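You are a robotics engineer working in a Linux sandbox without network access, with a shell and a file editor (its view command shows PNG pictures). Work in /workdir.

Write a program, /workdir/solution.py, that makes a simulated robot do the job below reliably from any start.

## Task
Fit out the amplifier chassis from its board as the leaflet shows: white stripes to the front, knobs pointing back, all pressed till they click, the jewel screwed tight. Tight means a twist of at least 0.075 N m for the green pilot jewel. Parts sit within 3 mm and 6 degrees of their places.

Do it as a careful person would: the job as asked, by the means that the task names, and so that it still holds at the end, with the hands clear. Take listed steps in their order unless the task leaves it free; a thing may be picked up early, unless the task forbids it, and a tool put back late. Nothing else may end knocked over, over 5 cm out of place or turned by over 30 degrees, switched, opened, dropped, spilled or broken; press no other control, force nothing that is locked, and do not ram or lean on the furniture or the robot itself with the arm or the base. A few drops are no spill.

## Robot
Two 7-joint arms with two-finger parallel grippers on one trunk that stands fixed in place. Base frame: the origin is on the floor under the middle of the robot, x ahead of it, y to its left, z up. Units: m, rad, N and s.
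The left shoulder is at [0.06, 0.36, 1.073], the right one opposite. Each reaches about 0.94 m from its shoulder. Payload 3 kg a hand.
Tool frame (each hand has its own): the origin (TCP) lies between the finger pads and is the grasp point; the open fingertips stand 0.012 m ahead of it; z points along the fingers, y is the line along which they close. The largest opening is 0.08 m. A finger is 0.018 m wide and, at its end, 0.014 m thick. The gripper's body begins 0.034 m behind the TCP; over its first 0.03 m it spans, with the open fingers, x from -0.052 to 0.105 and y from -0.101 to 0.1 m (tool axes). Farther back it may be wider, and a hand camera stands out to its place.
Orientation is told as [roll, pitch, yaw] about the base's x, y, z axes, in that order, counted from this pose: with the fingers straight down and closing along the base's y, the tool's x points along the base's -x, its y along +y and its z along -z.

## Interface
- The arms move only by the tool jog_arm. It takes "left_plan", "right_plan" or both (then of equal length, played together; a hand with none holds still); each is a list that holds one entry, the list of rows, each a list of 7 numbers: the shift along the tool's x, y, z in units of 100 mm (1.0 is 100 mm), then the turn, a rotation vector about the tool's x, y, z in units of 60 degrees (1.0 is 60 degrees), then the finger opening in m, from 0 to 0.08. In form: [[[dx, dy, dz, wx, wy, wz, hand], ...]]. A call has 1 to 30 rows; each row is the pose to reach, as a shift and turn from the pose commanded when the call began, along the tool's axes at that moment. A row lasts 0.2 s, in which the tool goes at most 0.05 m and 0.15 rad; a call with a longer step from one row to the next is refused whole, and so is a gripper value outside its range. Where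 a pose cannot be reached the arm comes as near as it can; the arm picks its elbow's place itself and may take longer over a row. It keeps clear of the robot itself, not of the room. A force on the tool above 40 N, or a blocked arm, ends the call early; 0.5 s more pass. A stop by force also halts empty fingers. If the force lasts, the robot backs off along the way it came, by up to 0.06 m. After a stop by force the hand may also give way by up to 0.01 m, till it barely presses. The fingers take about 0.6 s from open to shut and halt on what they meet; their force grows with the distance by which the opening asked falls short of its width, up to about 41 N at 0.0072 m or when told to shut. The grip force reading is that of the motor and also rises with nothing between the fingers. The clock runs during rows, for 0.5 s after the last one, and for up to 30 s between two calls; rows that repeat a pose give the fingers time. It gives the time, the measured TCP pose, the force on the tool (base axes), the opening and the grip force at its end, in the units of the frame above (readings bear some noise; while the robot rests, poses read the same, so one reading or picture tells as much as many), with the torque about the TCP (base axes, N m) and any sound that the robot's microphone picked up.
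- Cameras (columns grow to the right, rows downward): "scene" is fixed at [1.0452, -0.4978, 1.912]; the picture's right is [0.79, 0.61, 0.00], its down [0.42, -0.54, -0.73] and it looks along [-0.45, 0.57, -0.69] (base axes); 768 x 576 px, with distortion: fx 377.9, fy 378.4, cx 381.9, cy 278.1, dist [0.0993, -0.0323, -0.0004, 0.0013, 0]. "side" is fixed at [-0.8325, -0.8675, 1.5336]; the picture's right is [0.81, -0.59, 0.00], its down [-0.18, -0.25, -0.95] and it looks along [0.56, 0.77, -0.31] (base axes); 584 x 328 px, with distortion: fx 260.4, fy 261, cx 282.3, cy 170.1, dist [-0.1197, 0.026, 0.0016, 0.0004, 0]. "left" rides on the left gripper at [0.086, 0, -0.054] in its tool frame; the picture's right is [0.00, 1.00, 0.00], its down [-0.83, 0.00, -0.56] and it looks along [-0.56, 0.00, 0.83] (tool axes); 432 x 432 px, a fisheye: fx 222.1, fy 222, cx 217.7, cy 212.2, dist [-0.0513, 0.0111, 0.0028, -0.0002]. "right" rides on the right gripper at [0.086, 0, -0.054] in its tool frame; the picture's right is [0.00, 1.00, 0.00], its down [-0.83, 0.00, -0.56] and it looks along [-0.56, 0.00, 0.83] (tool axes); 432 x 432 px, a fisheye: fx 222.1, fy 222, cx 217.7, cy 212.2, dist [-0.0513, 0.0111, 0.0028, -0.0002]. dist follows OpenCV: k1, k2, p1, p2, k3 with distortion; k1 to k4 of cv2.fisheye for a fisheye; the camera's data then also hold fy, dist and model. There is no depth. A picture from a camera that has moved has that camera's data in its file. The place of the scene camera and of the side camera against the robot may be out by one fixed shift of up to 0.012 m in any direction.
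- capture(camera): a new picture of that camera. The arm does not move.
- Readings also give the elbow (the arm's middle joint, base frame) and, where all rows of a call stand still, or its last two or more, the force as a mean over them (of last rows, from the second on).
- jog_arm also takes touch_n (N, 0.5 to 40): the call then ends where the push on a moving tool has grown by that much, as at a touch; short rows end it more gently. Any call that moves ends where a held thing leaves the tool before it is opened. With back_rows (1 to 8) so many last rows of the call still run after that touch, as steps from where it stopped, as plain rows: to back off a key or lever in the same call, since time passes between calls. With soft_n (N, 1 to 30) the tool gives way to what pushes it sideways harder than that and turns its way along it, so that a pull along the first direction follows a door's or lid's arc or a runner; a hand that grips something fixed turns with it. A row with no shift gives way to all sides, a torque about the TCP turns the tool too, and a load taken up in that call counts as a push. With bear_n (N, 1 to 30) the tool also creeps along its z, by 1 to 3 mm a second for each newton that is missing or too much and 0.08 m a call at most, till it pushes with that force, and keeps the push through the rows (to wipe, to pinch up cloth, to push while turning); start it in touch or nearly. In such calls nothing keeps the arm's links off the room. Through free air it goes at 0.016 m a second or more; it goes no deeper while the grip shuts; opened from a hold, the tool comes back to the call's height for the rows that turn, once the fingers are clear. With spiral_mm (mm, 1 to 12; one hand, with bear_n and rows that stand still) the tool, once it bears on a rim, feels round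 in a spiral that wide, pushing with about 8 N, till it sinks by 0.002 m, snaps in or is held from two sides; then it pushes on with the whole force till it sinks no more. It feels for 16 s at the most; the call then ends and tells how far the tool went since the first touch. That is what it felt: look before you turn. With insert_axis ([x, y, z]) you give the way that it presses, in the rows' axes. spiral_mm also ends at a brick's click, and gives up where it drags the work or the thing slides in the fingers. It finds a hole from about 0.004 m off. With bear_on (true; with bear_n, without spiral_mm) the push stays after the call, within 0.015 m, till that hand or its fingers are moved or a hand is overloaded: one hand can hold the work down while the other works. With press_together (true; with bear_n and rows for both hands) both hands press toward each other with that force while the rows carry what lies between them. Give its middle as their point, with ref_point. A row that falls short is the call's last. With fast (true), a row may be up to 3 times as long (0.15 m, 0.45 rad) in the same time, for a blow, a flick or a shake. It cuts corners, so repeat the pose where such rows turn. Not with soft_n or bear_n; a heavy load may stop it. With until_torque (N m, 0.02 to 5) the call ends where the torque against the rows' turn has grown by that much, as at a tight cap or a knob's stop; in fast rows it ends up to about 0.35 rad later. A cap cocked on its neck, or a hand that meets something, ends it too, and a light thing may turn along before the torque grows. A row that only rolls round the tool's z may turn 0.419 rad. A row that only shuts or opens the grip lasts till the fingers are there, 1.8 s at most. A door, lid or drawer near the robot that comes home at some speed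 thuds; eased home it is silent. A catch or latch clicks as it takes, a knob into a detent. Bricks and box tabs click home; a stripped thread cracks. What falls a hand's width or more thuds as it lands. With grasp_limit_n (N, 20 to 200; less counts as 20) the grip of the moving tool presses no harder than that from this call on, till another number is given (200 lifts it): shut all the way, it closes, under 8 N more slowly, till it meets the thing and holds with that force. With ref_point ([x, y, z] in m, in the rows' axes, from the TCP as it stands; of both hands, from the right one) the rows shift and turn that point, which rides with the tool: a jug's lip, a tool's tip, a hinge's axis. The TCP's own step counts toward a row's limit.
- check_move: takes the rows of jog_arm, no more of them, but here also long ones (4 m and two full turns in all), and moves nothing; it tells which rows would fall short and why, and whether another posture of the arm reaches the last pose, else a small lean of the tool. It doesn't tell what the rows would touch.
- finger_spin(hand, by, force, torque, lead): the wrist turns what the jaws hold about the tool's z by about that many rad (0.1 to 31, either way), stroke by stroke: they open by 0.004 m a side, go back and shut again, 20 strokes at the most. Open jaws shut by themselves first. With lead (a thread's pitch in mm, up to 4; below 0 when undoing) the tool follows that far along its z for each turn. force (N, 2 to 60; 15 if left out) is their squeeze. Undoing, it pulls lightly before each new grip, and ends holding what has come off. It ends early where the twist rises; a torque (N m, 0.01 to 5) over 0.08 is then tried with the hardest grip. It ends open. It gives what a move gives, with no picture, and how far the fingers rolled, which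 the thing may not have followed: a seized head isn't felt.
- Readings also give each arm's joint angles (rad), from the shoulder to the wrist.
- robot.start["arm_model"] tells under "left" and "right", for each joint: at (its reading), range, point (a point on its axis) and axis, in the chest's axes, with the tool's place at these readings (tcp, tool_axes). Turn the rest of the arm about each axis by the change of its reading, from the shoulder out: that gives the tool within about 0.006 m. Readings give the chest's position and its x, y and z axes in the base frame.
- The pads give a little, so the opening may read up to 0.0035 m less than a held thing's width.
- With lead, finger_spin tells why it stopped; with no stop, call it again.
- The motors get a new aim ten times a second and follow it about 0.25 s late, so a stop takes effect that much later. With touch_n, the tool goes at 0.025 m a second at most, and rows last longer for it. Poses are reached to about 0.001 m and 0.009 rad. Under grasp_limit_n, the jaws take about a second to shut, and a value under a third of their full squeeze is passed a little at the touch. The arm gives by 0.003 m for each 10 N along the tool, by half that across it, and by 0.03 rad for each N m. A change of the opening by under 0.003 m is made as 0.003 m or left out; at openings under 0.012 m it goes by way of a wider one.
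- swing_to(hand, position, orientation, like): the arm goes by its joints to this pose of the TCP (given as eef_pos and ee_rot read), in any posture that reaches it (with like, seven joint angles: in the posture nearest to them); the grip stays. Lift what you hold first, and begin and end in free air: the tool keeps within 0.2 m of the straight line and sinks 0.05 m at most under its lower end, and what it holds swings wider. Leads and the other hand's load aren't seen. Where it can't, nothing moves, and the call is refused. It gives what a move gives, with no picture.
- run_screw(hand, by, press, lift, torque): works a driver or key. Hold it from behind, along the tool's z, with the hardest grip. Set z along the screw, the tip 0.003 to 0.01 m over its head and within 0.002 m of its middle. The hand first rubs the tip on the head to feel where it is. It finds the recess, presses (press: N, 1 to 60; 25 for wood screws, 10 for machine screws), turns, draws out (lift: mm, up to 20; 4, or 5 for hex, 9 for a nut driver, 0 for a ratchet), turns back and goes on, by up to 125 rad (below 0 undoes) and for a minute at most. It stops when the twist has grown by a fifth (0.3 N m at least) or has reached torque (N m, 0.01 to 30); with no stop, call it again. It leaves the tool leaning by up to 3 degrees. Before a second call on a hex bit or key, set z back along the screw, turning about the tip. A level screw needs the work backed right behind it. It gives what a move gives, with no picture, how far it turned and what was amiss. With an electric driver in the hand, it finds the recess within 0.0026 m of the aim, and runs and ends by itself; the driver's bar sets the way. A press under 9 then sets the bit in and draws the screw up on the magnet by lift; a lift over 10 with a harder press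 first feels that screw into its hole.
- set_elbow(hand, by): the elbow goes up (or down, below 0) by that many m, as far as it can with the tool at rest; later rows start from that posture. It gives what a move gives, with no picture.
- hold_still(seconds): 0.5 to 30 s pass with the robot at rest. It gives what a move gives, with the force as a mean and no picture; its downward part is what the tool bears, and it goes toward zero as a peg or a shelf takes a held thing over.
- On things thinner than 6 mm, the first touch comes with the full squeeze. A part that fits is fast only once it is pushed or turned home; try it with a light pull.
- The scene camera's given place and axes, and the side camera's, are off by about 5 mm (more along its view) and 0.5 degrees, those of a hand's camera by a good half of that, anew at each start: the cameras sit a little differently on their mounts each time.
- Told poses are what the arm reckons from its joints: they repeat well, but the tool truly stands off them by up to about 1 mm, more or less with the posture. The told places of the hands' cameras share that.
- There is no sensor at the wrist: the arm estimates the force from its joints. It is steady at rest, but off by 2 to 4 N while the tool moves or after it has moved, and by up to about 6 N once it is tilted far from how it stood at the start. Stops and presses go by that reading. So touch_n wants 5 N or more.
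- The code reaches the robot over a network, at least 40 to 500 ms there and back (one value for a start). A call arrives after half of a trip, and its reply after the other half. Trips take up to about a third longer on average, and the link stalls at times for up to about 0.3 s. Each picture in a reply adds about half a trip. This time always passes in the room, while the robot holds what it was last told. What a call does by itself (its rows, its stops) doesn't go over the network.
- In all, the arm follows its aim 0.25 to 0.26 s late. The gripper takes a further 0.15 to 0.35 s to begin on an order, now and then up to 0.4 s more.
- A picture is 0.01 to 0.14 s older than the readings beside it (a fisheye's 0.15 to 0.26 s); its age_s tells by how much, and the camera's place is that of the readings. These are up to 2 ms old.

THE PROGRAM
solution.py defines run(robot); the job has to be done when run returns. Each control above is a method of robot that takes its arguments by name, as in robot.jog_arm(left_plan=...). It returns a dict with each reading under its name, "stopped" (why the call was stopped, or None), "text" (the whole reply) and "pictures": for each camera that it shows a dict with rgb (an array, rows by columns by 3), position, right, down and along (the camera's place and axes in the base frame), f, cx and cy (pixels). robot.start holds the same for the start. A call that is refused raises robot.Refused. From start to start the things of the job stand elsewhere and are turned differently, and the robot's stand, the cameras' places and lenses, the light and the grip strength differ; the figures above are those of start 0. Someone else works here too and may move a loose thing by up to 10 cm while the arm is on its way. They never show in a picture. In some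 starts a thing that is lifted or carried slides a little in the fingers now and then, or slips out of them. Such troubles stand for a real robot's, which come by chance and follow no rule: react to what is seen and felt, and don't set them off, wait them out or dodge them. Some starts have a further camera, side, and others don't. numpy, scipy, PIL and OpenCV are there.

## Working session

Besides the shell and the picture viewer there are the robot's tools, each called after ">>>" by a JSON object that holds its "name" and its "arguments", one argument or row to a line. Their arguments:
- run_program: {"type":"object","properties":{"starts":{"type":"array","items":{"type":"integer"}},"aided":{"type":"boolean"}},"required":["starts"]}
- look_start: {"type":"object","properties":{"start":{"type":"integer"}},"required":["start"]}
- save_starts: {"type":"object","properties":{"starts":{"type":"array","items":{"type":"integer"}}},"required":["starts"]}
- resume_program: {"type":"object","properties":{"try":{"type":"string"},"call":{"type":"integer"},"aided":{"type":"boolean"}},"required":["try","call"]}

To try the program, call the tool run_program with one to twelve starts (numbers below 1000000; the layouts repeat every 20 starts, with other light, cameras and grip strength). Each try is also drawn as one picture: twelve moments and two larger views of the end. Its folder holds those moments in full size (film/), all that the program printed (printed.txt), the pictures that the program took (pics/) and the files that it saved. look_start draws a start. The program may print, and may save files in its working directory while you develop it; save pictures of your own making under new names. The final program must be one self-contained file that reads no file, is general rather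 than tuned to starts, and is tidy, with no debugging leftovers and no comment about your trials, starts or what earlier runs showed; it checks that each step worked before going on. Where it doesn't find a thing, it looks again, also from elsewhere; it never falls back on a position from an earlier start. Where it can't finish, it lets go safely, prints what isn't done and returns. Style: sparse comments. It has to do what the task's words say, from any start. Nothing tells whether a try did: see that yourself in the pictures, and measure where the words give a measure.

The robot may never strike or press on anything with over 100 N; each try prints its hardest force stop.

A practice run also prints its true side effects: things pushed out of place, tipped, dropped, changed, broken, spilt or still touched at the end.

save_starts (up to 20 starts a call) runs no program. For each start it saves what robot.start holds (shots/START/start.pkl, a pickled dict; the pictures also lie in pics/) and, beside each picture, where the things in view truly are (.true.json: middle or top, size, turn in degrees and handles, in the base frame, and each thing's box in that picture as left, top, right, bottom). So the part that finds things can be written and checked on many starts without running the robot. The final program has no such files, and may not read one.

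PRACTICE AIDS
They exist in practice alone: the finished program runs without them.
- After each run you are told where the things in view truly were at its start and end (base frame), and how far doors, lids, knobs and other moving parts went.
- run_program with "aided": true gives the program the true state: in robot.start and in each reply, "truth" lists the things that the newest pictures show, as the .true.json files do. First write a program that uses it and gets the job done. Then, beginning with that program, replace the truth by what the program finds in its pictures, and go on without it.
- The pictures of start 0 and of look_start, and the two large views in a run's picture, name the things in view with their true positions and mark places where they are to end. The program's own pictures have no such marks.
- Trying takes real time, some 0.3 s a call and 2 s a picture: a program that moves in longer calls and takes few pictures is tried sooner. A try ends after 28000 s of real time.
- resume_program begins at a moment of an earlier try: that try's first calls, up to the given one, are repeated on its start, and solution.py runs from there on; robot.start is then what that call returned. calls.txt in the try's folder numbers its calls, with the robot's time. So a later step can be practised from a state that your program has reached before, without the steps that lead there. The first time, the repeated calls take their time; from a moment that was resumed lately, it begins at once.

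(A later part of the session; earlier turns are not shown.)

```bash
cd /workdir; cat dev/p3_camera.py; cat dev/p4_parts.py
```

```text
# ---------------------------------------------------------------- pictures

@dataclass
class Camera:
    mount: np.ndarray = field(default_factory=lambda: np.zeros(6))     # off its told place: shift and turn
    grey: np.ndarray = field(default_factory=lambda: np.zeros(3))      # how it shows the deck


class View:
    """A picture of a hand's fisheye camera."""

    def __init__(self, picture, camera):
        self.rgb = picture['rgb'].astype(np.float32)
        self.camera = camera
        self.told = np.array(picture['position'], float)
        self.told_axes = Rotation.from_matrix([picture['right'], picture['down'], picture['along']]).as_matrix()
        self.focal = np.array([picture['f'], picture.get('fy', picture['f'])])
        self.middle = np.array([picture['cx'], picture['cy']])
        self.lens = [*picture['dist'][3::-1], 1]
        rows, columns = np.indices(self.rgb.shape[:2])
        self.valid = np.float32(np.hypot(columns - self.middle[0], rows - self.middle[1]) < 1.03 * self.focal[0])

    def without(self, bodies):
        view = copy.copy(self)
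        view.valid = self.valid.copy()
        for points in bodies:
            cv2.fillConvexPoly(view.valid, cv2.convexHull(self.project(points).astype(np.int32)), 0)
        return view

    @property
    def eye(self):
        return self.told + self.camera.mount[:3] @ self.told_axes

    @property
    def axes(self):
        return Rotation.from_rotvec(self.camera.mount[3:]).as_matrix() @ self.told_axes

    def project(self, points):
        q = (points - self.eye) @ self.axes.T
        r = np.hypot(q[..., 0], q[..., 1]) + 1e-12
        t = np.minimum(np.arctan2(r, q[..., 2]), 1.6)
        return q[..., :2] * (t * np.polyval(self.lens, t * t) / r)[..., None] * self.focal + self.middle

    @cached_property
    def tones(self):
        r, g, b = cv2.split(np.log(cv2.GaussianBlur(self.rgb, (0, 0), 0.7) + 8))
        return np.dstack([r - g, b - g, (r + g + b) / 3])

    @cached_property
    def slopes(self):
        du, dv = (cv2.Sobel(self.tones * np.float32([1.5, 1.5, 1]), -1, *order, scale=1 / 8) for order in ((1, 0), (0, 1)))
        return np.dstack([(du * du).sum(-1), (du * dv).sum(-1), (dv * dv).sum(-1)])

    @cached_property
    def broad_slopes(self):
        return cv2.GaussianBlur(self.slopes, (0, 0), 2.0)

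    @staticmethod
    def pick(pixels, *images):
        """Each image's values at the pixels; 0 outside it."""
        flat = pixels.astype(np.float32).reshape(-1, 2)
        grid = np.resize(flat, (len(flat) // 256 + 1, 256, 2))
        return [cv2.remap(image, grid, None, cv2.INTER_LINEAR).reshape(-1, *image.shape[2:])[:len(flat)]
                .reshape(*pixels.shape[:-1], *image.shape[2:]) for image in images]

    def sample(self, points, *images):
        return self.pick(self.project(points), *images)


# ---------------------------------------------------------------- finding the chassis

def deck_drawing(pitch):
    grid = plan_grid(DECK[0] + 0.008, DECK[1], pitch)
    cream, black = (160, 140, 100), (30, 28, 28)
    drawing = np.full(grid.shape, (110, 80, 45), np.float32)
    drawing[np.abs(grid[..., 0]) < DECK[0]] = 75, 78, 78
    drawing[(grid[..., 0] > -DECK[0]) & (grid[..., 0] < STRIP)] = cream
    for centre, half, _ in TRANSFORMERS:
        drawing[inside(grid, centre, half)] = black
    for places, radius, hole in ((OCTALS, 0.017, 0.005), (NOVALS, 0.0125, 0.006)):
        for place in places:
            drawing[within(grid, np.add(place, (0.004, 0)), radius)] = cream
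            drawing[within(grid, np.add(place, (0.006, 0)), hole)] = black
    return cv2.GaussianBlur(drawing, (0, 0), 0.8)


def spot_chassis(views, pitch=0.004):
    """(match, frame) of the likeliest deck in front of the robot."""
    drawing, grid = deck_drawing(pitch), plan_grid(0.34, 0.56, pitch)
    inner = grid[drawing.shape[0] // 2:, drawing.shape[1] // 2:]

    def best(heights, yaws):
        found = []
        for z in heights:
            for yaw in yaws:
                frame = Frame(np.array([0.68, 0.0, z]), yaw)
                match = sum(cv2.matchTemplate(v.sample(frame.world(grid), v.rgb)[0], drawing, cv2.TM_CCOEFF_NORMED)
                            for v in views) / len(views)
                at = np.unravel_index(match.argmax(), match.shape)
                found.append((match[at], Frame(frame.world(inner[at]), yaw)))
        return max(found, key=lambda f: f[0])

    _, rough = best(np.arange(0.76, 1.07, 0.03), rad(np.arange(-32, 33, 8)))
    return best(rough.origin[2] + np.arange(-0.02, 0.021, 0.005), rough.yaw + rad(np.arange(-4, 5, 2)))


MARK_PITCH = 0.0005


def detail(rgb):
    grey = np.log(rgb.mean(-1) + 25, dtype=np.float32)
    return cv2.GaussianBlur(grey, (0, 0), 1.0) - cv2.GaussianBlur(grey, (0, 0), 4.0)


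@cache
def socket_marks():
    """Landmarks as (place in the chassis frame, look from above)."""
    grid = plan_grid(0.022, 0.022, MARK_PITCH)
    octal = within(grid, (0, 0), 0.017) & ~within(grid, (0, 0), 0.0043) & ~within(grid, (-0.0052, 0), 0.0014)
    for angle in rad(np.arange(22.5, 360, 45)):
        octal &= ~within(grid, 0.0087 * yawed(angle)[:, 0], 0.0015)
    noval = within(grid, (0, 0), 0.0125) & ~within(grid, (0, 0), 0.0071)
    octal, noval = (detail(50.0 + 100 * face[..., None]) for face in (octal, noval))
    return ([(np.array([*p, OCTAL_TOP]), octal[19:-19, 19:-19]) for p in OCTALS]
            + [(np.array([*p, NOVAL_TOP]), noval[16:-16, 16:-16]) for p in NOVALS])


def printed_marks(views, chassis):
    """Landmarks learnt from the lettering, each from the nearest view."""
    marks = []
    for centre, half in LETTERING:
        place = np.array([*centre, 0])
        view = min(views, key=lambda v: np.linalg.norm(v.eye - chassis.world(place)))
        grid = plan_grid(*np.add(half, 12 * MARK_PITCH), MARK_PITCH)
        marks.append((place, detail(view.sample(chassis.world(grid + place), view.rgb)[0])[12:-12, 12:-12]))
    return marks


def sightings(view, chassis, marks, slack):
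    """(view, place, pixel) of the landmarks that show within slack of where they are expected."""
    found = []
    for place, look in marks:
        half = (np.array(look.shape) // 2) * MARK_PITCH
        grid = plan_grid(*(half + slack), MARK_PITCH)
        rgb, valid = view.sample(chassis.world(grid + place), view.rgb, view.valid)
        if unit(view.eye - chassis.world(place))[2] < 0.55:
            continue
        match = cv2.matchTemplate(detail(rgb), look, cv2.TM_CCOEFF_NORMED)
        i, j = np.unravel_index(match.argmax(), match.shape)
        if match[i, j] < 0.55 or not (0 < i < len(match) - 1 and 0 < j < len(match) - 1):
            continue
        if valid[i:i + look.shape[0], j:j + look.shape[1]].min() < 1:
            continue
        peak = [k + (c - a) / (2 * (2 * b - a - c)) for k, (a, b, c) in ((i, match[i - 1:i + 2, j]), (j, match[i, j - 1:j + 2]))]
        offset = (np.array(peak) - len(match) // 2) * MARK_PITCH
        found.append((view, place, view.project(chassis.world(place + [*offset, 0]))))
    return found


def adjust(chassis, seen, mounts, level=None):
    """Fits the chassis and the camera mounts to the sightings; gives the frame and the misses in pixels."""
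    def misses(x):
        for mount, values in zip(mounts, x[4:].reshape(-1, 6)):
            mount[:] = values
        frame = Frame(x[:3], x[3])
        return np.array([view.project(frame.world(place)) - pixel for view, place, pixel in seen])

    def residuals(x):
        off_level = 0 if level is None else (x[2] - level) / 0.0001
        return np.r_[misses(x).ravel(), off_level, (x[4:].reshape(-1, 6) / np.repeat([0.004, 0.007], 3)).ravel()]

    x = least_squares(residuals, np.r_[chassis.origin, chassis.yaw, np.ravel(mounts)], loss='soft_l1', x_scale=0.002).x
    return Frame(x[:3], x[3]), np.linalg.norm(misses(x), axis=1)


def drift(view, chassis, marks):
    """How far the chassis has slid, as (x, y, yaw); None if too little of it shows."""
    seen = sightings(view, chassis, marks, 0.005)
    if len(seen) < 3:
        return None
    places, pixels = (np.array(column) for column in list(zip(*seen))[1:])

    def residuals(x):
        frame = Frame(chassis.origin + [*x[:2], 0], chassis.yaw + x[2])
        return np.r_[(view.project(frame.world(places)) - pixels).ravel() / 0.6, x[2] / 0.002]

    fit = least_squares(residuals, np.zeros(3), loss='cauchy', x_scale=0.001)
    return fit.x if (np.abs(fit.fun[:-1].reshape(-1, 2)).max(1) < 2).sum() >= 3 else None


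def balance(views, chassis):
    """Takes each camera's grey from the cream strip."""
    strip = chassis.world(plan_grid(0.01, DECK[1] - 0.02, 0.003) + [PILOT[0], 0, 0]).reshape(-1, 3)
    for view in views:
        samples = [tones[valid > 0.99] for tones, valid in
                   (v.sample(strip, v.tones, v.valid) for v in views if v.camera is view.camera)]
        view.camera.grey = np.median(np.vstack(samples), 0) - (0.11, -0.19, 0.57)


# ---------------------------------------------------------------- finding the parts

# Colours against the deck's grey: log red/green, log blue/green, log brightness; then their spreads.
COLOURS = {
    'glass': ((0.03, -0.01, 0.20), (0.08, 0.08, 0.50)),
    'chrome': ((0.06, -0.04, 0.15), (0.08, 0.10, 0.70)),
    'steel': ((0.08, -0.08, 0.45), (0.07, 0.11, 0.50)),
    'black': ((0.10, -0.10, -1.2), (0.25, 0.30, 0.50)),
    'hollow': ((0.25, -0.35, -0.9), (0.30, 0.40, 0.55)),
    'brown': ((0.44, -0.40, -0.4), (0.12, 0.20, 0.60)),
    'oxblood': ((0.58, -0.22, -0.6), (0.20, 0.25, 0.60)),
    'blue': ((-0.12, 0.48, -0.2), (0.20, 0.25, 0.70)),
    'green': ((-0.80, -0.62, -0.2), (0.35, 0.30, 0.70)),
    'mirror': ((0.17, -0.25, 0.1), (0.20, 0.25, 0.90))}


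def dome(radius, foot, top, colour):
    return [(radius * np.cos(a), foot + (top - foot) * np.sin(a), colour) for a in rad(np.arange(15, 91, 15))]


# Outlines from the middle of the seat to the top, in mm: radius, height, colour on the way there.
PROFILES = {
    JEWEL: [(5, 0, 'hollow'), (10.5, 0, 'mirror'), (10.5, 9.5, 'mirror'), (8, 10, 'mirror')] + dome(8, 10, 17.4, 'green'),
    KNOB: [(10.8, 0, 'oxblood'), (10.5, 17.7, 'oxblood'), (0, 17.7, 'oxblood')],
    POWER: [(16, 0, 'black'), (16, 20, 'black'), (16, 69, 'glass'), (16, 73, 'chrome')] + dome(16, 73, 89, 'chrome'),
    RECTIFIER: [(16, 0, 'hollow'), (16, 22, 'brown'), (15, 22, 'brown'), (15, 56, 'glass')] + dome(15, 56, 68.4, 'chrome'),
    CAN: [(17, 0, 'black'), (17, 5, 'black'), (17, 62, 'blue'), (14.6, 63, 'blue'), (0, 63, 'steel')],
    PREAMP: [(10.5, 0, 'glass'), (10.5, 36, 'glass'), (10.5, 38.5, 'chrome')] + dome(10.5, 38.5, 45, 'chrome'),
    SHIELD: [(12.5, 0, 'hollow'), (13.8, 0, 'steel'), (13.6, 62, 'steel'), (7, 62, 'steel'), (0, 62, 'hollow')]}


@cache
def skin(kind):
    """Sample points of a kind: on its flanks, round its rims and on its faces."""
    flanks, rims, faces = [], [], []
    a, before, was = np.zeros(2), None, None
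    for *b, colour in PROFILES[kind]:
        b = np.array(b) / 1000
        length = np.linalg.norm(b - a)
        normal = unit(b - a)[::-1] * [1, -1]
        if before is not None and (colour != was or normal @ before < 0.9):
            rims += [(*a, angle, *before, *normal) for angle in np.arange(0, 6.28, 0.006 / max(a[0], 0.006))]
        count = int(np.ceil(length / 0.005))
        for t in (np.arange(count) + 0.5) / count:
            r, h = a + t * (b - a)
            flanks += [(r, h, side, *normal, length / count) for side in (-1, 1) if normal[0] > 0.1]
            faces += [(r, h, angle, *normal, r * length / count, *np.ravel(COLOURS[colour]))
                      for angle in rad(np.arange(0, 360, 45) + 22.5 * (len(faces) % 16 > 0))]
        a, before, was = b, normal, colour
    return [np.array(rows).T for rows in (flanks, rims, faces)]


def evidence(kind, view, seats, axes, rough=False):
    """For each pose: how well the edges and the colours agree, and the share of the part that is in the picture."""
    flanks, rims, faces = (rows[:, ::3 if rough else 1] for rows in skin(kind))
    slopes = view.broad_slopes if rough else view.slopes
    seats, axes = seats[:, None], axes[:, None]
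    to_eye = view.eye - seats
    up = (to_eye * axes).sum(-1)
    front = unit(to_eye - up[..., None] * axes)
    out, side = (to_eye * front).sum(-1), np.cross(axes, front)

    def place(r, h, angle):
        radial = np.cos(angle)[..., None] * front + np.sin(angle)[..., None] * side
        return seats + r[:, None] * radial + h[:, None] * axes, radial

    def facing(r, h, angle, normal):
        return normal[0] * (out * np.cos(angle) - r) + normal[1] * (up - h)

    r, h, sign, *normal, length = flanks
    cosine = (r - normal[1] * (up - h) / normal[0]) / (out + 1e-9)
    flank, radial = place(r, h, sign * np.arccos(np.clip(cosine, -1, 1)))
    flank_way = np.cross(normal[0][:, None] * radial + normal[1][:, None] * axes, unit(view.eye - flank))
    r, h, angle = rims[:3]
    rim, radial = place(r, h, angle)
    shows = np.maximum(facing(r, h, angle, rims[3:5]), facing(r, h, angle, rims[5:7])) > 0
    points, ways = np.concatenate([flank, rim], 1), np.concatenate([flank_way, np.cross(axes, radial)], 1)
    weight = np.concatenate([(np.abs(cosine) < 1) * length, shows * 0.004], 1)
    pixels = view.project(points)
    tu, tv = np.moveaxis(unit(view.project(points + 0.001 * ways) - pixels), -1, 0)
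    (uu, uv, vv), valid = (np.moveaxis(x, -1, 0) for x in view.pick(pixels, slopes, view.valid[..., None]))
    across = np.sqrt(np.maximum(tv * tv * uu - 2 * tu * tv * uv + tu * tu * vv, 0))
    along = np.sqrt(np.maximum(uu + vv - across ** 2, 0))
    seen = weight * valid[0]
    edges = (seen * (across - along) / (across + along + 0.08)).sum(1) / (seen.sum(1) + 1e-9)

    r, h, angle, *normal, area = faces[:6]
    tones, valid = view.sample(place(r, h, angle)[0], view.tones, view.valid)
    area = area * np.maximum(facing(r, h, angle, normal), 0) * valid
    alike = np.exp(-0.5 * (((tones - view.camera.grey - faces[6:9].T) / faces[9:].T) ** 2).sum(-1))
    patches = faces[6][:, None] == np.unique(faces[6])
    sizes = np.sqrt(area @ patches) + 1e-9
    return edges, ((area * alike) @ patches / sizes).sum(1) / sizes.sum(1), seen.sum(1) / (weight.sum(1) + 1e-9)


def likeness(kind, views, seats, axes, colour_weight=0.5, rough=False):
    total = shown = 0
    for view in views:
        edges, colours, share = evidence(kind, view, seats, axes, rough)
        total, shown = total + share * (edges + colour_weight * colours), shown + share
    return total / np.maximum(shown, 0.6 * min(len(views), 2))


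def refine(kind, views, seat, axis, shifts, leans=(), pivot=0.0, rounds=7, count=120, colour_weight=0.3):
    """(likeness, seat, axis) of the best pose within about those shifts and leans of the given one."""
    moves = np.array([[*s, 0, 0, 0] for s in shifts] + [[0, 0, 0, *lean] for lean in leans])
    rng = np.random.default_rng(0)
    mean, spread = np.zeros(len(moves)), np.eye(len(moves))
    for _ in range(rounds):
        tries = np.vstack([mean, rng.multivariate_normal(mean, spread, count)])
        axes = unit(axis + tries @ moves[:, 3:])
        seats = seat + tries @ moves[:, :3] + pivot * (axis - axes)
        scores = likeness(kind, views, seats, axes, colour_weight)
        top = tries[np.argsort(0.003 * (tries ** 2).sum(1) - scores)[:count // 10]]
        mean, spread = top.mean(0), np.cov(top.T).reshape(spread.shape) + 0.1 * spread
    return scores[0], seats[0], axes[0]


def hunt(kind, views, seats, axes, count):
    """The best few of many poses, by a rough look, as (seat, axis)."""
    scores = np.concatenate([likeness(kind, views, seats[k:k + 1500], axes[k:k + 1500], 1.0, True)
                             for k in range(0, len(seats), 1500)])
    middles, found = seats + axes * kind.height / 2, []
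    for _ in range(count):
        k = scores.argmax()
        found.append((seats[k], axes[k]))
        scores[(np.linalg.norm(middles - middles[k], axis=1) < 0.015) & (axes @ axes[k] > 0.85)] = -1
    return found


def in_hand(kind, view, pose, axis, grip):
    """(likeness, seat, axis) of a held part, which can only slide between the pads and turn about their line."""
    across = tool_axes(pose)[:, 1]
    sideways = unit(np.cross(across, axis))
    axis = np.cross(sideways, across)
    slides, shifts, leans = lattice(np.arange(-0.018, 0.007, 0.002), np.arange(-0.006, 0.007, 0.002),
                                    rad(np.arange(-16, 17, 4))).reshape(-1, 3, 1).transpose(1, 0, 2)
    axes = np.cos(leans) * axis + np.sin(leans) * sideways
    seats = pose[:3] + shifts * sideways + (slides - grip) * axes
    k = likeness(kind, [view], seats, axes, 0.3).argmax()
    still, slid = (refine(kind, [view], *start, [0.0012 * sideways, 0.0015 * axis, 0.0005 * across], [0.02 * sideways], grip)
                   for start in ((pose[:3] - grip * axis, axis), (seats[k], axes[k])))
    return slid if slid[0] > still[0] + 0.04 else still


def pointer(view, seat, axis):
    """(turn, weight) of a knob's yellow pointer."""
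    top = seat + (KNOB.height + 0.0003) * axis
    outward, sideways = np.linspace(0.002, 0.0085, 14), np.linspace(-0.0024, 0.0024, 25)

    def yellow(points):
        tones, valid = view.sample(points, view.tones, view.valid)
        return (tones @ [-1.0, -1.0, 0.4]) * (valid.min() > 0.99)

    angles = rad(np.arange(0, 360, 4))
    rays = np.median(yellow(top + outward[:, None, None] * ring(axis, angles)), 0)
    turn = angles[rays.argmax()]
    if rays.max() - np.median(rays) < 0.5:
        return 0.0, 0.0
    for _ in range(3):
        along, across = ring(axis, turn + np.array([0, np.pi / 2]))
        band = yellow(top + outward[:, None, None] * along + sideways[:, None] * across)
        band = np.maximum(band - (band.max(1, keepdims=True) + np.median(rays)) / 2, 1e-9)
        slope, offset = np.polyfit(outward, band @ sideways / band.sum(1), 1)
        turn, top = turn + slope, top + offset * across
    return wrap(turn), 0.01 * max(unit(view.eye - top) @ axis, 0) ** 2 / ((view.eye - top) ** 2).sum()


def stripe(kind, view, seat, axis):
    """(turn, weight) of a valve's or the can's white stripe."""
    angles = rad(np.arange(0, 360, 2))
    heights = np.linspace(0.012, 0.05, 12) if kind is CAN else np.linspace(0.004, 0.017, 8)
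    radial = ring(axis, angles)
    points = seat + heights[:, None, None] * axis + (kind.radius + 0.0009) * radial
    tones, valid = view.sample(points, view.tones, view.valid)
    tones = tones - view.camera.grey
    white = np.median(tones[..., 2] - np.abs(tones[..., :2]).sum(-1), 0)
    to_eye = view.eye - points.mean(0)
    facing = (radial * unit(to_eye - np.outer(to_eye @ axis, axis))).sum(-1)
    flank = np.maximum(np.roll(white, 9), np.roll(white, -9))
    ridge = np.where((facing > 0.45) & (valid.mean(0) > 0.7), white - flank, 0)
    k = ridge.argmax()
    if ridge[k] < 0.5:
        return 0.0, 0.0
    near = np.arange(k - 9, k + 10)
    bright = np.maximum(white.take(near, mode='wrap') - white[k] + 0.6 * ridge[k], 0)
    return wrap(rad(2 * np.average(near, weights=bright)) + np.pi), min(ridge[k], 1.2) * facing[k] ** 4 * 0.02 / (to_eye[k] ** 2).sum()


def read_turn(kind, view, seat, axis):
    """The mark is read against the outline in the same picture, so that the camera's own error drops out."""
    sideways = unit(np.cross(axis, view.eye - seat))
    if kind is KNOB:
        return pointer(view, refine(kind, [view], seat, axis, 0.0007 * np.eye(3)[:2], rounds=4, count=60)[1], axis)
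    _, seat, axis = refine(kind, [view], seat, axis, [0.0007 * sideways], [0.008 * sideways], rounds=4, count=60)
    return stripe(kind, view, seat, axis)


def spot_leaflet(views, chassis):
    """(contrast, frame) of the white panel that leans beside the board."""
    depth, width, height = LEAFLET
    ups, acrosses = np.linspace(0.02, 0.9, 16), np.linspace(0.01, 0.3, 12)

    def border(sign, inset):
        up, across = np.r_[ups, 0 * acrosses + inset / height], np.r_[0 * ups + inset / width, acrosses]
        return np.c_[(up - 0.5) * depth, sign * (across - 0.5) * width, up * height]

    def contrast(view, middles, sign, yaw):
        (inner, seen), (outer, _) = (view.sample(middles + border(sign, inset) @ yawed(yaw).T, view.tones, view.valid)
                                     for inset in (0.004, -0.004))
        return (np.clip((inner - outer) @ [-1.0, 1.0, 1.0], -1, 1) * seen).mean(1)

    found = []
    for sign in (1, -1):
        middles = chassis.world(plan_grid(0.14, 0.06, 0.003).reshape(-1, 1, 3) + [0, sign * (BOARD[1][1] + width / 2 + 0.04), BENCH_LEVEL])
        near = [v for v in views if sign * chassis.local(v.eye)[1] > 0.1]
        for yaw in chassis.yaw + rad(np.arange(-12, 13, 1.5)):
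            scores = sum(contrast(view, middles, sign, yaw) for view in near) / len(near)
            found.append((scores.max(), Frame(middles[scores.argmax(), 0], yaw)))
    return max(found, key=lambda f: f[0])
```

```bash
cd /workdir; cat dev/spy.py dev/h.py dev/ed.py dev/mock.py dev/mont.py; ls runs/019_start12 | head -20
```

```text
# ======== dev wrapper
import pickle, time, traceback, functools
np.set_printoptions(precision=1, suppress=True, linewidth=200)
NAMES = {JEWEL: 'green pilot jewel', KNOB: 'oxblood pointer knob', POWER: 'tall power valve', RECTIFIER: 'brown-based rectifier valve',
         CAN: 'blue filter can', PREAMP: 'small preamp valve', SHIELD: 'valve shield'}
LOG = open('log.txt', 'w'); _print = print
class S: t = 0; n = 0; truth = []; job = None; depth = 0; tag = ''; lifts = 0; keep = True; seed = 0
def out(*a, loud=False):
    line = f'{S.t:6.1f} ' + '  ' * S.depth + ' '.join(map(str, a)); _print(line, file=LOG, flush=True)
    if loud or '!!' in line: _print(line[:150])
def print(*a): out('>>', *a, loud=not str(a[0]).startswith('fitted'))
def P(p): return f"{np.array(p[:3])*1000}{np.degrees(p[3:]).round().astype(int) if len(p) > 3 else ''}"
def true_of(kind, near):
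    ts = [t for t in S.truth if t['name'] == NAMES[kind]]
    return min(ts, key=lambda t: np.linalg.norm(np.array(t['centre']) - near), default=None)
def versus(kind, seat, axis, turn=None):
    mid = seat + axis * (kind.height - kind.pins) / 2; t = true_of(kind, mid)
    if not t: return '(no truth)'
    return f"err {(mid - t['centre']) * 1000} truth yaw {t.get('yaw', 0) + 90:.0f} tilt {t.get('tilt')}" + ('' if turn is None else f' est {np.degrees(turn[0]):.1f} w {turn[1]:.2f}')
class Spy:
    def __init__(s, robot): s.r = robot; s.start = robot.start; s.Refused = robot.Refused; s.last = robot.start
    def __getattr__(s, name):
        def call(**k):
            r = getattr(s.r, name)(**k)
            if name == 'capture':
                S.n += 1; S.truth = r.get('truth', [])
                if S.keep: pickle.dump({**s.last, **r, 'tag': S.tag}, open(f'v{S.n:03d}.pkl', 'wb'))
                return r
            S.t = r.get('time', S.t); s.last = r
            extra = [l[:75] for l in r['text'].split('\n') if not l.startswith(('time', 'left_', 'right_', 'chest', 'left joints', 'right joints', 'stops so far'))]
            opts = {a: b for a, b in k.items() if not a.endswith('plan') and a not in ('insert_axis', 'hand', 'lead')}
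            side = k.get('hand') or ('left' if 'left_plan' in k else 'right')
            if extra or 'bear_n' in opts:
                bad = any(w in r['text'] for w in ('limit', 'blocked', 'out of reach', 'short', 'thud', 'crack'))
                out('.', side[0], opts, P(r[side + '_eef_pos']), r[side + '_wrist_force'], r[side + '_width'], *extra, '!!' * bad)
            return r
        return call
def wrapped(cls, name, before=None, after=None):
    f = getattr(cls, name)
    @functools.wraps(f)
    def g(*a, **k):
        if before: out(name, before(*a, **k))
        S.depth += 1; old, S.tag = S.tag, name; t0 = time.process_time()
        try: r = f(*a, **k)
        finally: S.depth -= 1; S.tag = old
        if after:
            text = after(r, *a, **k)
            if text: out(f'{name} #{S.n} ({time.process_time() - t0:.0f}s)', text)
        return r
    setattr(cls, name, g)
def chassis_err(scene):
    t = [t for t in S.truth if t['name'] == 'amplifier chassis']
    return f"chassis {P(scene.chassis.origin)} {np.degrees(scene.chassis.yaw):.2f}" + (f" truth {np.array(t[0]['centre']) * 1000 + [1.5, 0, -11]} {t[0]['yaw'] + 90}" if t else '')
def dump(scene, name):
    pickle.dump((scene.chassis.origin, scene.chassis.yaw, scene.leaflet and (scene.leaflet.origin, scene.leaflet.yaw), scene.cups, scene.marks[7:],
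                 [(p.kind.name, p.seat, p.axis, p.known, p.fitted, p.readings) for p in scene.parts], [(a.camera.mount, a.camera.grey) for a in S.job.arms]), open(name, 'wb'))
_put = Part.put
def put(self, seat, axis=UP):
    _put(self, seat, axis)
    if S.tag == 'search': out('found', self.kind.name, P(seat), axis.round(2).tolist() if axis[2] < 1 else '', versus(self.kind, seat, axis))
Part.put = put
wrapped(Job, 'find_chassis', after=lambda r, j: chassis_err(j.scene) + f' leaflet {j.scene.leaflet and P(j.scene.leaflet.origin)}')
wrapped(Job, 'calibrate', after=lambda r, j, *a: chassis_err(j.scene))
wrapped(Job, 'place_leaflet', after=lambda r, j, v: f'{j.scene.leaflet and P([*j.scene.leaflet.origin, j.scene.leaflet.yaw])}')
wrapped(Job, 'look_round', after=lambda r, j, *a, **k: ' '.join(P(v.eye) for v in r))
wrapped(Scene, 'search', before=lambda s, *a, **k: dump(s, f's{S.n:03d}.pk') or [p.kind.name for p in s.parts if not p.known], after=lambda r, s, *a, **k: f'missing {[p.kind.name for p in s.parts if not p.known]}')
wrapped(Scene, 'check', after=lambda r, s, v: s.strayed() and f'strayed {[(p.kind.name, versus(p.kind, p.seat, p.axis)) for p in s.strayed()]}')
wrapped(Job, 'plan', after=lambda l, j, p, s: f'{p.kind.name} {P(p.seat)} ' + (f"{l.arm.side} take/put/tilt/turn {np.degrees([l.take, l.put, l.tilt, l.turn]).round()} rest {None if l.rest is None else P(l.rest)}" if l else 'NONE') + f' mark {np.degrees(p.mark()[0]):.0f} {p.mark()[1]:.2f}')
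wrapped(Job, 'take', before=lambda j, a, p, pose, lead: f'{p.kind.name} #{S.n} {P(pose)} ' + versus(p.kind, p.seat, p.axis, p.mark() if p.kind.keyed else None))
wrapped(Job, 'inspect', after=lambda r, j, a, *x, **k: f'tilt {np.degrees(a.load.tilt):.1f} grip {a.load.grip * 1000:.1f} ' + versus(a.load.part.kind, *a.load.at(a.measured())))
wrapped(Job, 'bring', after=lambda r, j, *a: f'home {P(r)} ' + chassis_err(j.scene))
wrapped(Job, 'confirm', after=lambda r, j, a, p: p.kind.name + ' ' + versus(p.kind, p.seat, UP) + ('' if a.clicked or p.kind is JEWEL else ' !! NO CLICK'))
wrapped(Job, 'stand_up', before=lambda j, p: dump(j.scene, f'u{S.n:03d}.pk') or f'!! {p.kind.name} {P(p.seat)} {p.axis.round(2).tolist()}')
for n in ('press_on_top', 'put_back'): wrapped(Job, n, before=lambda *a: '!!')
for n in ('hand_over', 'set_down'): wrapped(Job, n, before=lambda *a: '')
def guarded(job, body):
    S.job = job; S.seed = int(job.arms[0].reply['pictures']['left']['cx'] * 1000) if 'left' in job.arms[0].reply.get('pictures', {}) else 0
    try: body()
    except Exception: out(traceback.format_exc()); _print(traceback.format_exc()[-600:])
    if job.scene: dump(job.scene, 'end.pk')
def run(robot):
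    job = Job(Spy(robot)); guarded(job, job.run)
import pickle,glob,os,sys,time
src=''.join(open(f'/workdir/dev/{n}.py').read() for n in ('p1_model','p3_camera','p4_parts','p2_arm','p5_scene','p6_job'))
open('/tmp/sol.py','w').write(src); sys.path.insert(0,'/tmp'); import sol as _m; globals().update({k:v for k,v in _m.__dict__.items() if not k.startswith('__')})
from PIL import Image
np.set_printoptions(precision=2,suppress=True,linewidth=160)
RUNS=[d for d in sorted(glob.glob('/workdir/runs/01[23]_start*')) if os.path.exists(d+'/s_right5.pkl')]
class Stub:
    def __init__(s,r): s.start=r
    def capture(s,camera): return s.start
def mk(r,side,cam):
    a=Arm(Stub(r),side); a.camera=cam; v=a.look(); v.pose,v.r,v.side=a.measured(),r,side; v.p=v.pose[:3]; v.R=tool_axes(v.pose)
    return v
def ld(f,cams):
    r=pickle.load(open(f,'rb')); side=list(r['pictures'])[0]
    return mk(r,side,cams[side])
def zero(): return {'left':Camera(),'right':Camera()}
def calib(d):
    o,y,m=pickle.load(open(d+'/calib.pk','rb')); cams={s:Camera(m[s]) for s in m}; ch=Frame(o,y)
    sv=[ld(f'{d}/s_{s}{k}.pkl',cams) for s in m for k in range(6)]
    balance([v for v in sv if v.p[2]<1.1],ch)
    return ch,cams,sv
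def tile(ims,cols,out='/tmp/m.png'):
    ims=[np.clip(i,0,255).astype(np.uint8) for i in ims]; ims=[np.dstack([i]*3) if i.ndim==2 else i for i in ims]
    h=max(i.shape[0] for i in ims); w=max(i.shape[1] for i in ims); M=np.zeros((h*((len(ims)+cols-1)//cols),w*cols,3),np.uint8)
    for k,i in enumerate(ims): M[(k//cols)*h:(k//cols)*h+i.shape[0],(k%cols)*w:(k%cols)*w+i.shape[1]]=i
    Image.fromarray(M).save(out)
NAMES = {JEWEL: 'green pilot jewel', KNOB: 'oxblood pointer knob', POWER: 'tall power valve', RECTIFIER: 'brown-based rectifier valve', CAN: 'blue filter can', PREAMP: 'small preamp valve', SHIELD: 'valve shield'}
KINDS={n:k for k,n in NAMES.items()}; BYNAME={k.name:k for k in NAMES}
def true_parts(r):
    return [(KINDS[t['name']],np.array([*t['centre'][:2],t['foot_top_z'][1]-KINDS[t['name']].height]),wrap(rad(t['yaw']+90)),t['tilt']) for t in r['truth'] if t['name'] in KINDS]
def restore(f):
    o,y,leaf,cups,marks,parts,cams=pickle.load(open(f,'rb')); s=Scene(Frame(o,y)); s.leaflet=leaf and Frame(*leaf); s.cups=cups; s.marks=socket_marks()+marks
    s.parts=[Part(BYNAME[n],*rest) for n,*rest in parts]
    return s,{'left':Camera(*cams[0]),'right':Camera(*cams[1])}
def arms0():
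    r=pickle.load(open('/workdir/shots/0/start.pkl','rb')); return [Arm(Stub(r),s) for s in ('left','right')]
def overlay(k,v,seat,axis,size=110,zoom=3):
    fl,ri,_=skin(k); to=v.eye-seat; up=to@axis; fr=unit(to-up*axis); out=to@fr; sd=np.cross(axis,fr)
    P=[]
    for r,h,sg,n0,n1,_ in fl.T:
        c=(r-n1*(up-h)/n0)/out
        if abs(c)<1: P.append(seat+h*axis+r*(c*fr+sg*np.sqrt(1-c*c)*sd))
    for r,h,a,b0,b1,n0,n1 in ri.T:
        if max(b0*(out*np.cos(a)-r)+b1*(up-h),n0*(out*np.cos(a)-r)+n1*(up-h))>0: P.append(seat+h*axis+r*(np.cos(a)*fr+np.sin(a)*sd))
    uv=v.project(np.array(P)); c=uv.mean(0); size=max(size,1.15*np.ptp(uv,axis=0).max()); z=330/size
    M=np.array([[-z,0,165+z*c[0]],[0,-z,165+z*c[1]]]); im=cv2.warpAffine(np.clip(v.rgb*1.3,0,255).astype(np.uint8),M,(330,330),flags=cv2.INTER_CUBIC)
    for p in uv: cv2.circle(im,tuple((M@[*p,1]).round().astype(int)),1,(255,0,0),-1)
    return im
import os; os.chdir('/workdir/dev')
def sub(f,*pairs):
    s=open(f).read()
    for a,b in pairs:
        assert s.count(a)==1,(f,a,s.count(a)); s=s.replace(a,b)
    open(f,'w').write(s)
def between(f,a,b,new):
    s=open(f).read(); i=s.index(a); j=s.index(b,i) if b else len(s); open(f,'w').write(s[:i]+new+s[j:])
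"""kinematic stand-in with stubbed perception, to catch plain errors before a real run"""
import pickle,numpy as np,sys,os,time
os.makedirs('/tmp/mock',exist_ok=True); os.chdir('/tmp/mock'); sys.path.insert(0,'/workdir')
import solution as m
from solution import *
R=Rotation; D=FINGERS_DOWN
CH=Frame(np.array([0.765,0.05,0.943]),0.0)
KIT=[(JEWEL,.68,-.225,0),(KNOB,.68,.29,40),(KNOB,.68,.365,-25),(RECTIFIER,.75,.29,-30),(CAN,.75,.365,25),(POWER,.825,.29,15),(POWER,.825,.365,-20)]+[(k,x,y,0) for k,x in((PREAMP,.825),(SHIELD,.75)) for y in(-.172,-.227,-.282)]
class T:
    def __init__(s,k,x,y,t): s.kind=k; s.p=np.array([x,y,0.895+k.cup]); s.R=yawed(rad(t)); s.by=None; s.fit=False
    turn=property(lambda s:np.arctan2(s.R[1,0],s.R[0,0]))
W=[T(*k) for k in KIT]
def near(kind,seat): return min((t for t in W if t.kind is kind),key=lambda t:np.linalg.norm(t.p-seat))
m.spot_chassis=lambda v:(0.8,CH); m.spot_leaflet=lambda v,c:(0.9,Frame(np.array([0.737,0.646,0.88]),0.0))
m.sightings=lambda *a:[1,2,3]; m.adjust=lambda c,*a:(CH,[0.2]); m.balance=lambda *a:0; m.printed_marks=lambda *a:[]; m.drift=lambda *a:None
def refine(kind,views,seat,axis,*a,**k):
    t=near(kind,seat); return (1.0,t.p.copy(),t.R[:,2].copy()) if np.linalg.norm(t.p-seat)<0.01 else (0.1,seat,axis)
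m.refine=refine; m.in_hand=lambda kind,view,pose,axis,grip,*a:(0.8,near(kind,pose[:3]-grip*axis).p.copy(),near(kind,pose[:3]-grip*axis).R[:,2].copy())
m.read_turn=lambda kind,v,seat,axis:(near(kind,seat).turn,0.1*(abs(near(kind,seat).turn)<1.7 or kind is KNOB))
def search(s,views,centre,half,fallen=True):
    for t in W:
        if inside(CH.local(t.p),centre,half) and not any(p.known and p.kind is t.kind and np.linalg.norm(p.seat-t.p)<0.01 for p in s.parts):
            for p in [p for p in s.parts if p.kind is t.kind and not p.known][:1]: p.put(t.p.copy(),t.R[:,2].copy()); s.read_mark(p,views)
Scene.search=search
class Robot:
    class Refused(Exception): pass
    def __init__(s,drop=None):
        s.start=pickle.load(open('/workdir/shots/0/start.pkl','rb')); s.r=dict(s.start); s.rows=0; s.spun=0; s.lifts=0; s.drop=drop
    def jog_arm(s,**k):
        r=dict(s.r); r.update(stopped=None,text='',heard=None); side='left' if 'left_plan' in k else 'right'
        rows=np.array(k[side+'_plan'][0]); assert 1<=len(rows)<=30; s.rows+=len(rows); prev=np.zeros(7)
        p0=np.array(r[side+'_eef_pos']); A0=R.from_euler('xyz',r[side+'_ee_rot']).as_matrix()@D
        for row in rows:
            assert np.linalg.norm(row[:3]-prev[:3])<=0.5,row
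            assert (R.from_rotvec(prev[3:6]*np.pi/3).inv()*R.from_rotvec(row[3:6]*np.pi/3)).magnitude()<=0.15; prev=row
            p=p0+A0@row[:3]/10; A=A0@R.from_rotvec(row[3:6]*np.pi/3).as_matrix(); w=row[6]; low=0
            for t in W:
                if w>0 and t.by and t.by[0]==side: t.by=None
                q=t.R.T@(p-t.p)
                if w==0 and r[side+'_width']>2*t.kind.radius and np.hypot(*q[:2])<0.008 and -0.003<q[2]<t.kind.height+0.003 and not (t.fit and t.kind is PREAMP):
                    t.by=(side,A.T@(t.p-p),A.T@t.R); s.lifts+=1; r[side+'_width']=2*t.kind.radius; s.z0=p[2]
                if t.by and t.by[0]==side:
                    t.p,t.R=p+A@t.by[1],A@t.by[2]; w=2*t.kind.radius
                    floor=levels(CH.local(t.p))+0.943+t.kind.cup; place=[h for kk,xy,h in STEPS if kk is t.kind and apart(CH.at(xy),t.p)<0.003]
                    if place: floor=0.943+place[0]
                    low=max(floor-t.p[2],0)*('touch_n' in k and t.R[2,2]>0.9); t.p[2]+=low
                    if low and place and k['touch_n']>20: r['heard']='snap'; t.fit=True; print('   snap',t.kind.name,np.degrees(t.turn).round(1),t.R[2,2].round(4))
                    if s.drop and s.lifts==s.drop[0] and p[2]>s.z0+0.01:
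                        t.by=None; w=0; t.p=np.array(s.drop[1]); a=unit(np.array(s.drop[2],float)); t.R=R.align_vectors([a],[UP])[0].as_matrix(); s.drop=None; r['stopped']='left the tool'
            if w==0 and 'touch_n' in k: low=max(0.955-p[2],0)
            r[side+'_eef_pos']=list(p+low*UP); r[side+'_ee_rot']=list(R.from_matrix(A@D).as_euler('xyz')); r[side+'_width']=w
            if low: r['stopped']="on the row's line"
            if r['stopped']: break
        r['time']=s.rows*0.2; s.r=r; return r
    def capture(s,camera): return dict(pictures={camera:s.start['pictures'][camera]})
    def finger_spin(s,**k): s.spun+=k['by']; return {**s.r,'text':'rose' if s.spun>18.8 else '','stopped':None}
if __name__=='__main__':
    if hasattr(m,'S'): m.S.keep=False
    r=Robot(eval(sys.argv[1]) if len(sys.argv)>1 else None); m.run(r); print(r.rows,'rows',sum(t.fit for t in W),'clicked')
import sys,pickle,numpy as np
from PIL import Image
def load(f):
    if f.endswith('.pkl'):
        r=pickle.load(open(f,'rb')); return Image.fromarray(list(r['pictures'].values())[0]['rgb'])
    return Image.open(f).convert('RGB')
def mont(ims,cols,out='/tmp/m.png'):
    w=max(i.size[0] for i in ims);h=max(i.size[1] for i in ims)
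    rows=(len(ims)+cols-1)//cols
    M=Image.new('RGB',(w*cols,h*rows))
    for k,i in enumerate(ims): M.paste(i,((k%cols)*w,(k//cols)*h))
    M.save(out)
if __name__=='__main__':
    # scale cols rot crop files
    sc=float(sys.argv[1]);cols=int(sys.argv[2]);rot=int(sys.argv[3]);crop=eval(sys.argv[4])
    ims=[]
    for f in sys.argv[5:]:
        i=load(f)
        if crop: i=i.crop(crop)
        i=i.resize((int(i.size[0]*sc),int(i.size[1]*sc)),Image.BICUBIC)
        if rot: i=i.rotate(rot)
        ims.append(i)
    mont(ims,cols)
calls.txt
end.pk
film
film.png
log.txt
pics
printed.txt
s011.pk
s014.pk
s056.pk
solution.py
v001.pkl
v002.pkl
v003.pkl
v004.pkl
v005.pkl
v006.pkl
v007.pkl
v008.pkl
v009.pkl
```

```bash
cd /workdir; sed 's/stopped in row[^ ]* [0-9]*.*line/T/' runs/019_start12/log.txt | grep -v look_round | cut -c1-210 | grep -E 'inspect|confirm|take|>>|put_back' | cut -c1-150
```

```text
  74.4 plan #14 (1s) jewel [ 679.9 -224.3  895.6] right take/put/tilt/turn [ 20. -40.  15. 300.] rest [697.2  45.2 943.6] mark 0 0.00
  80.0 take jewel #15 [ 680.2 -224.4  910.6][20 15  0] err [0.2 0.6 1.1] truth yaw 0 tilt 0
  90.5     inspect #16 (0s) tilt 15.0 grip 15.0 err [ 0.2 -0.7  1.1] truth yaw -60 tilt 1
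  96.8 plan #16 (0s) jewel [697.6  44.7 943.6] left take/put/tilt/turn [-40. -25.   0.  15.] rest None mark 0 0.00
 108.3 take jewel #17 [697.7  45.1 958.6][-40   0   0] err [0.7 0.1 1.1] truth yaw -60 tilt 0
 119.9   inspect #18 (0s) tilt -0.0 grip 15.0 err [ 0.9 -0.4  0.2] truth yaw -46 tilt 0
 307.4 confirm #19 (0s) jewel err [0.9 0.2 0.1] truth yaw -46 tilt 0
 307.4 >> fitted the jewel
 307.4 plan #19 (0s) knob [681.8 289.5 895.6] left take/put/tilt/turn [-20. -60.  20.  -0.] rest None mark 40 0.63
 312.0 take knob #20 [680.4 290.  912.1][-20  20   0] err [0.4 0.  0.6] truth yaw 40 tilt 0 est 39.8 w 0.80
 322.8   inspect #21 (0s) tilt 31.4 grip 18.4 err [ 0.4 -0.7 -1.6] truth yaw 0 tilt 0
 336.8 confirm #22 (0s) knob err [0.2 0.2 0.6] truth yaw -3 tilt 0
 336.8 >> fitted the knob
 336.8 plan #22 (0s) knob [681.8 364.5 895.6] left take/put/tilt/turn [ 4. 30. 10. -0.] rest None mark -26 0.61
 344.7 take knob #23 [681.1 364.8 912.1][ 4 10  0] err [ 1.1 -0.2  0.6] truth yaw -25 tilt 0 est -25.3 w 0.85
 357.6   inspect #24 (0s) tilt 13.3 grip 19.2 err [ 4.5  2.2 -2.4] truth yaw 0 tilt 0
 375.9 confirm #25 (0s) knob err [-0.1  0.2  0.6] truth yaw 0 tilt 0
 375.9 >> fitted the knob
 375.9 plan #25 (0s) power valve [826.7 289.3 909.6] left take/put/tilt/turn [-52. -65.  15.  -0.] rest None mark 13 0.71
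 382.0 take power valve #26 [826.5 289.3 979.6][-52  15   0] err [ 1.5 -0.7  0.1] truth yaw 15 tilt 0 est 13.5 w 0.71
 394.8   inspect #27 (0s) tilt 15.0 grip 72.6 err [ 0.8 -1.4 -2.8] truth yaw 1 tilt 0
 408.0 confirm #28 (0s) power valve err [ 0.2 -0.4  0.1] truth yaw 2 tilt 0
 408.0 >> fitted the power valve
 408.0 plan #28 (0s) power valve [826.8 364.9 909.6] left take/put/tilt/turn [ 71.  85.   0. 355.] rest [826.8 289.2 909.6] mark -19 0.64
 416.2 take power valve #29 [826.2 364.4 979.6][71  0  0] err [ 1.2 -0.6  0.1] truth yaw -20 tilt 0 est -18.8 w 0.64
 428.0     inspect #30 (0s) tilt -0.0 grip 70.0 err [ 0.3 -1.7  0.5] truth yaw -7 tilt 1
 445.9 plan #33 (1s) power valve [826.5 289.8 909.6] left take/put/tilt/turn [-66. -60.  25.  -0.] rest None mark -6 0.91
 448.8 take power valve #34 [826.4 290.8 979.6][-66  25   0] err [ 1.4 -0.2  0.1] truth yaw -7 tilt 0 est -6.3 w 0.91
 462.8   inspect #35 (0s) tilt 25.0 grip 70.0 err [ 0.1 -1.1  0. ] truth yaw 0 tilt 1
 478.6 confirm #36 (0s) power valve err [ 0.1 -0.3  0.1] truth yaw 1 tilt 1
 478.6 >> fitted the power valve
 478.6 plan #36 (0s) rectifier [751.7 289.7 909.6] left take/put/tilt/turn [-18.  10.   0.  -0.] rest None mark -28 0.63
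 485.5 take rectifier #37 [751.3 289.7 959.6][-18   0   0] err [ 1.3 -0.3  0.1] truth yaw -30 tilt 0 est -29.9 w 1.38
 499.4   inspect #38 (0s) tilt -0.0 grip 50.0 err [ 1.1 -0.1  0.4] truth yaw 0 tilt 1
 513.3 confirm #39 (0s) rectifier err [ 0.8 -0.1  0.1] truth yaw 0 tilt 0
 513.3 >> fitted the rectifier
 513.3 plan #39 (0s) filter can [750.9 365.1 909.6] left take/put/tilt/turn [56. 30.  0. -0.] rest None mark 26 0.74
 518.5 take filter can #40 [750.7 365.1 959.6][56  0  0] err [0.7 0.1 0.6] truth yaw 25 tilt 0 est 26.3 w 1.18
 529.8   inspect #41 (0s) tilt -0.0 grip 50.0 err [ 1.4 -0.3  1.1] truth yaw -2 tilt 0
 540.1 confirm #42 (0s) filter can err [0.8 0.  0.6] truth yaw -1 tilt 0
 540.1 >> fitted the filter can
 540.1 plan #42 (0s) preamp valve [ 825.7 -172.   905.6] right take/put/tilt/turn [ 50.  40.   5. 350.] rest None mark 0 0.00
 549.7 take preamp valve #43 [ 825.4 -172.1  937.6][50  5  0] err [ 0.4 -0.1  0.1] truth yaw 0 tilt 0
 560.9   inspect #44 (0s) tilt 5.0 grip 32.0 err [-0.9 -0.6  0.9] truth yaw -10 tilt 0
 575.6 confirm #45 (0s) preamp valve err [0.2 0.1 0.1] truth yaw -11 tilt 0
 575.6 >> fitted the preamp valve
 575.6 plan #45 (0s) preamp valve [ 825.3 -227.   905.6] right take/put/tilt/turn [-30.  30.   0.  60.] rest None mark 0 0.00
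 579.7 take preamp valve #46 [ 825.1 -226.9  937.6][-30   0   0] err [0.1 0.1 0.1] truth yaw 0 tilt 0
 590.8   inspect #47 (0s) tilt -0.0 grip 32.0 err [-0.   0.2  0.5] truth yaw 59 tilt 0
 602.8 confirm #48 (0s) preamp valve err [0.1 0.2 0.1] truth yaw 59 tilt 0
 602.8 >> fitted the preamp valve
 602.8 plan #48 (0s) preamp valve [ 825.  -281.7  905.6] right take/put/tilt/turn [ 0. -0.  0. -0.] rest None mark 0 0.00
 607.9 take preamp valve #49 [ 825.1 -282.   937.6][0 0 0] err [0.1 0.  0.1] truth yaw 0 tilt 0
 619.9   inspect #50 (0s) tilt -0.0 grip 32.0 err [-0.3  0.1  0.5] truth yaw -1 tilt 1
 635.0 confirm #51 (0s) preamp valve err [0.  0.  0.1] truth yaw -1 tilt 0
 635.0 >> fitted the preamp valve
 635.0 plan #51 (0s) shield [ 750.3 -171.7  895.6] right take/put/tilt/turn [ 50.  35.   5. 345.] rest None mark 0 0.00
 638.5 take shield #52 [ 750.3 -171.6  947.6][50  5  0] err [0.3 0.4 0.6] truth yaw 0 tilt 0
 651.9   inspect #53 (0s) tilt 5.0 grip 52.0 err [0.5 0.8 0.5] truth yaw -9 tilt 0
 678.9 >> the shield did not enter its place; trying again
 680.9 put_back !!
 700.6 plan #56 (0s) shield [ 749.6 -172.   895.6] right take/put/tilt/turn [ 50.  35.   5. 345.] rest None mark 0 0.00
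 706.5 take shield #57 [ 749.7 -171.9  947.6][50  5  0] err [-0.3  0.1  0.6] truth yaw 5 tilt 0
 718.6   inspect #58 (0s) tilt 5.0 grip 52.0 err [ 0.2 -0.3  1.2] truth yaw -10 tilt 0
 751.5 confirm #59 (0s) shield err [ 0.2 -0.   0.6] truth yaw -12 tilt 0
 751.5 >> fitted the shield
 751.5 plan #59 (0s) shield [ 750.  -226.8  895.6] right take/put/tilt/turn [-40.  35.   0.  75.] rest None mark 0 0.00
 755.6 take shield #60 [ 749.8 -227.   947.6][-40   0   0] err [-0.2 -0.   0.6] truth yaw 0 tilt 0
 767.1   inspect #61 (0s) tilt -0.0 grip 52.0 err [-0.  -0.6  0.6] truth yaw 76 tilt 0
 788.6 confirm #62 (0s) shield err [ 0.1 -0.1  0.6] truth yaw 79 tilt 0
 788.6 >> fitted the shield
 788.6 plan #62 (0s) shield [ 750.1 -281.5  895.6] right take/put/tilt/turn [ 0. 30.  0. 30.] rest None mark 0 0.00
 793.9 take shield #63 [ 750.  -281.7  947.6][0 0 0] err [0.  0.3 0.6] truth yaw 0 tilt 0
 806.0   inspect #64 (0s) tilt -0.0 grip 52.0 err [-0.1 -0.2  1. ] truth yaw 30 tilt 0
 819.9 confirm #65 (0s) shield err [ 0.1 -0.1  0.6] truth yaw 30 tilt 0
 819.9 >> fitted the shield
```

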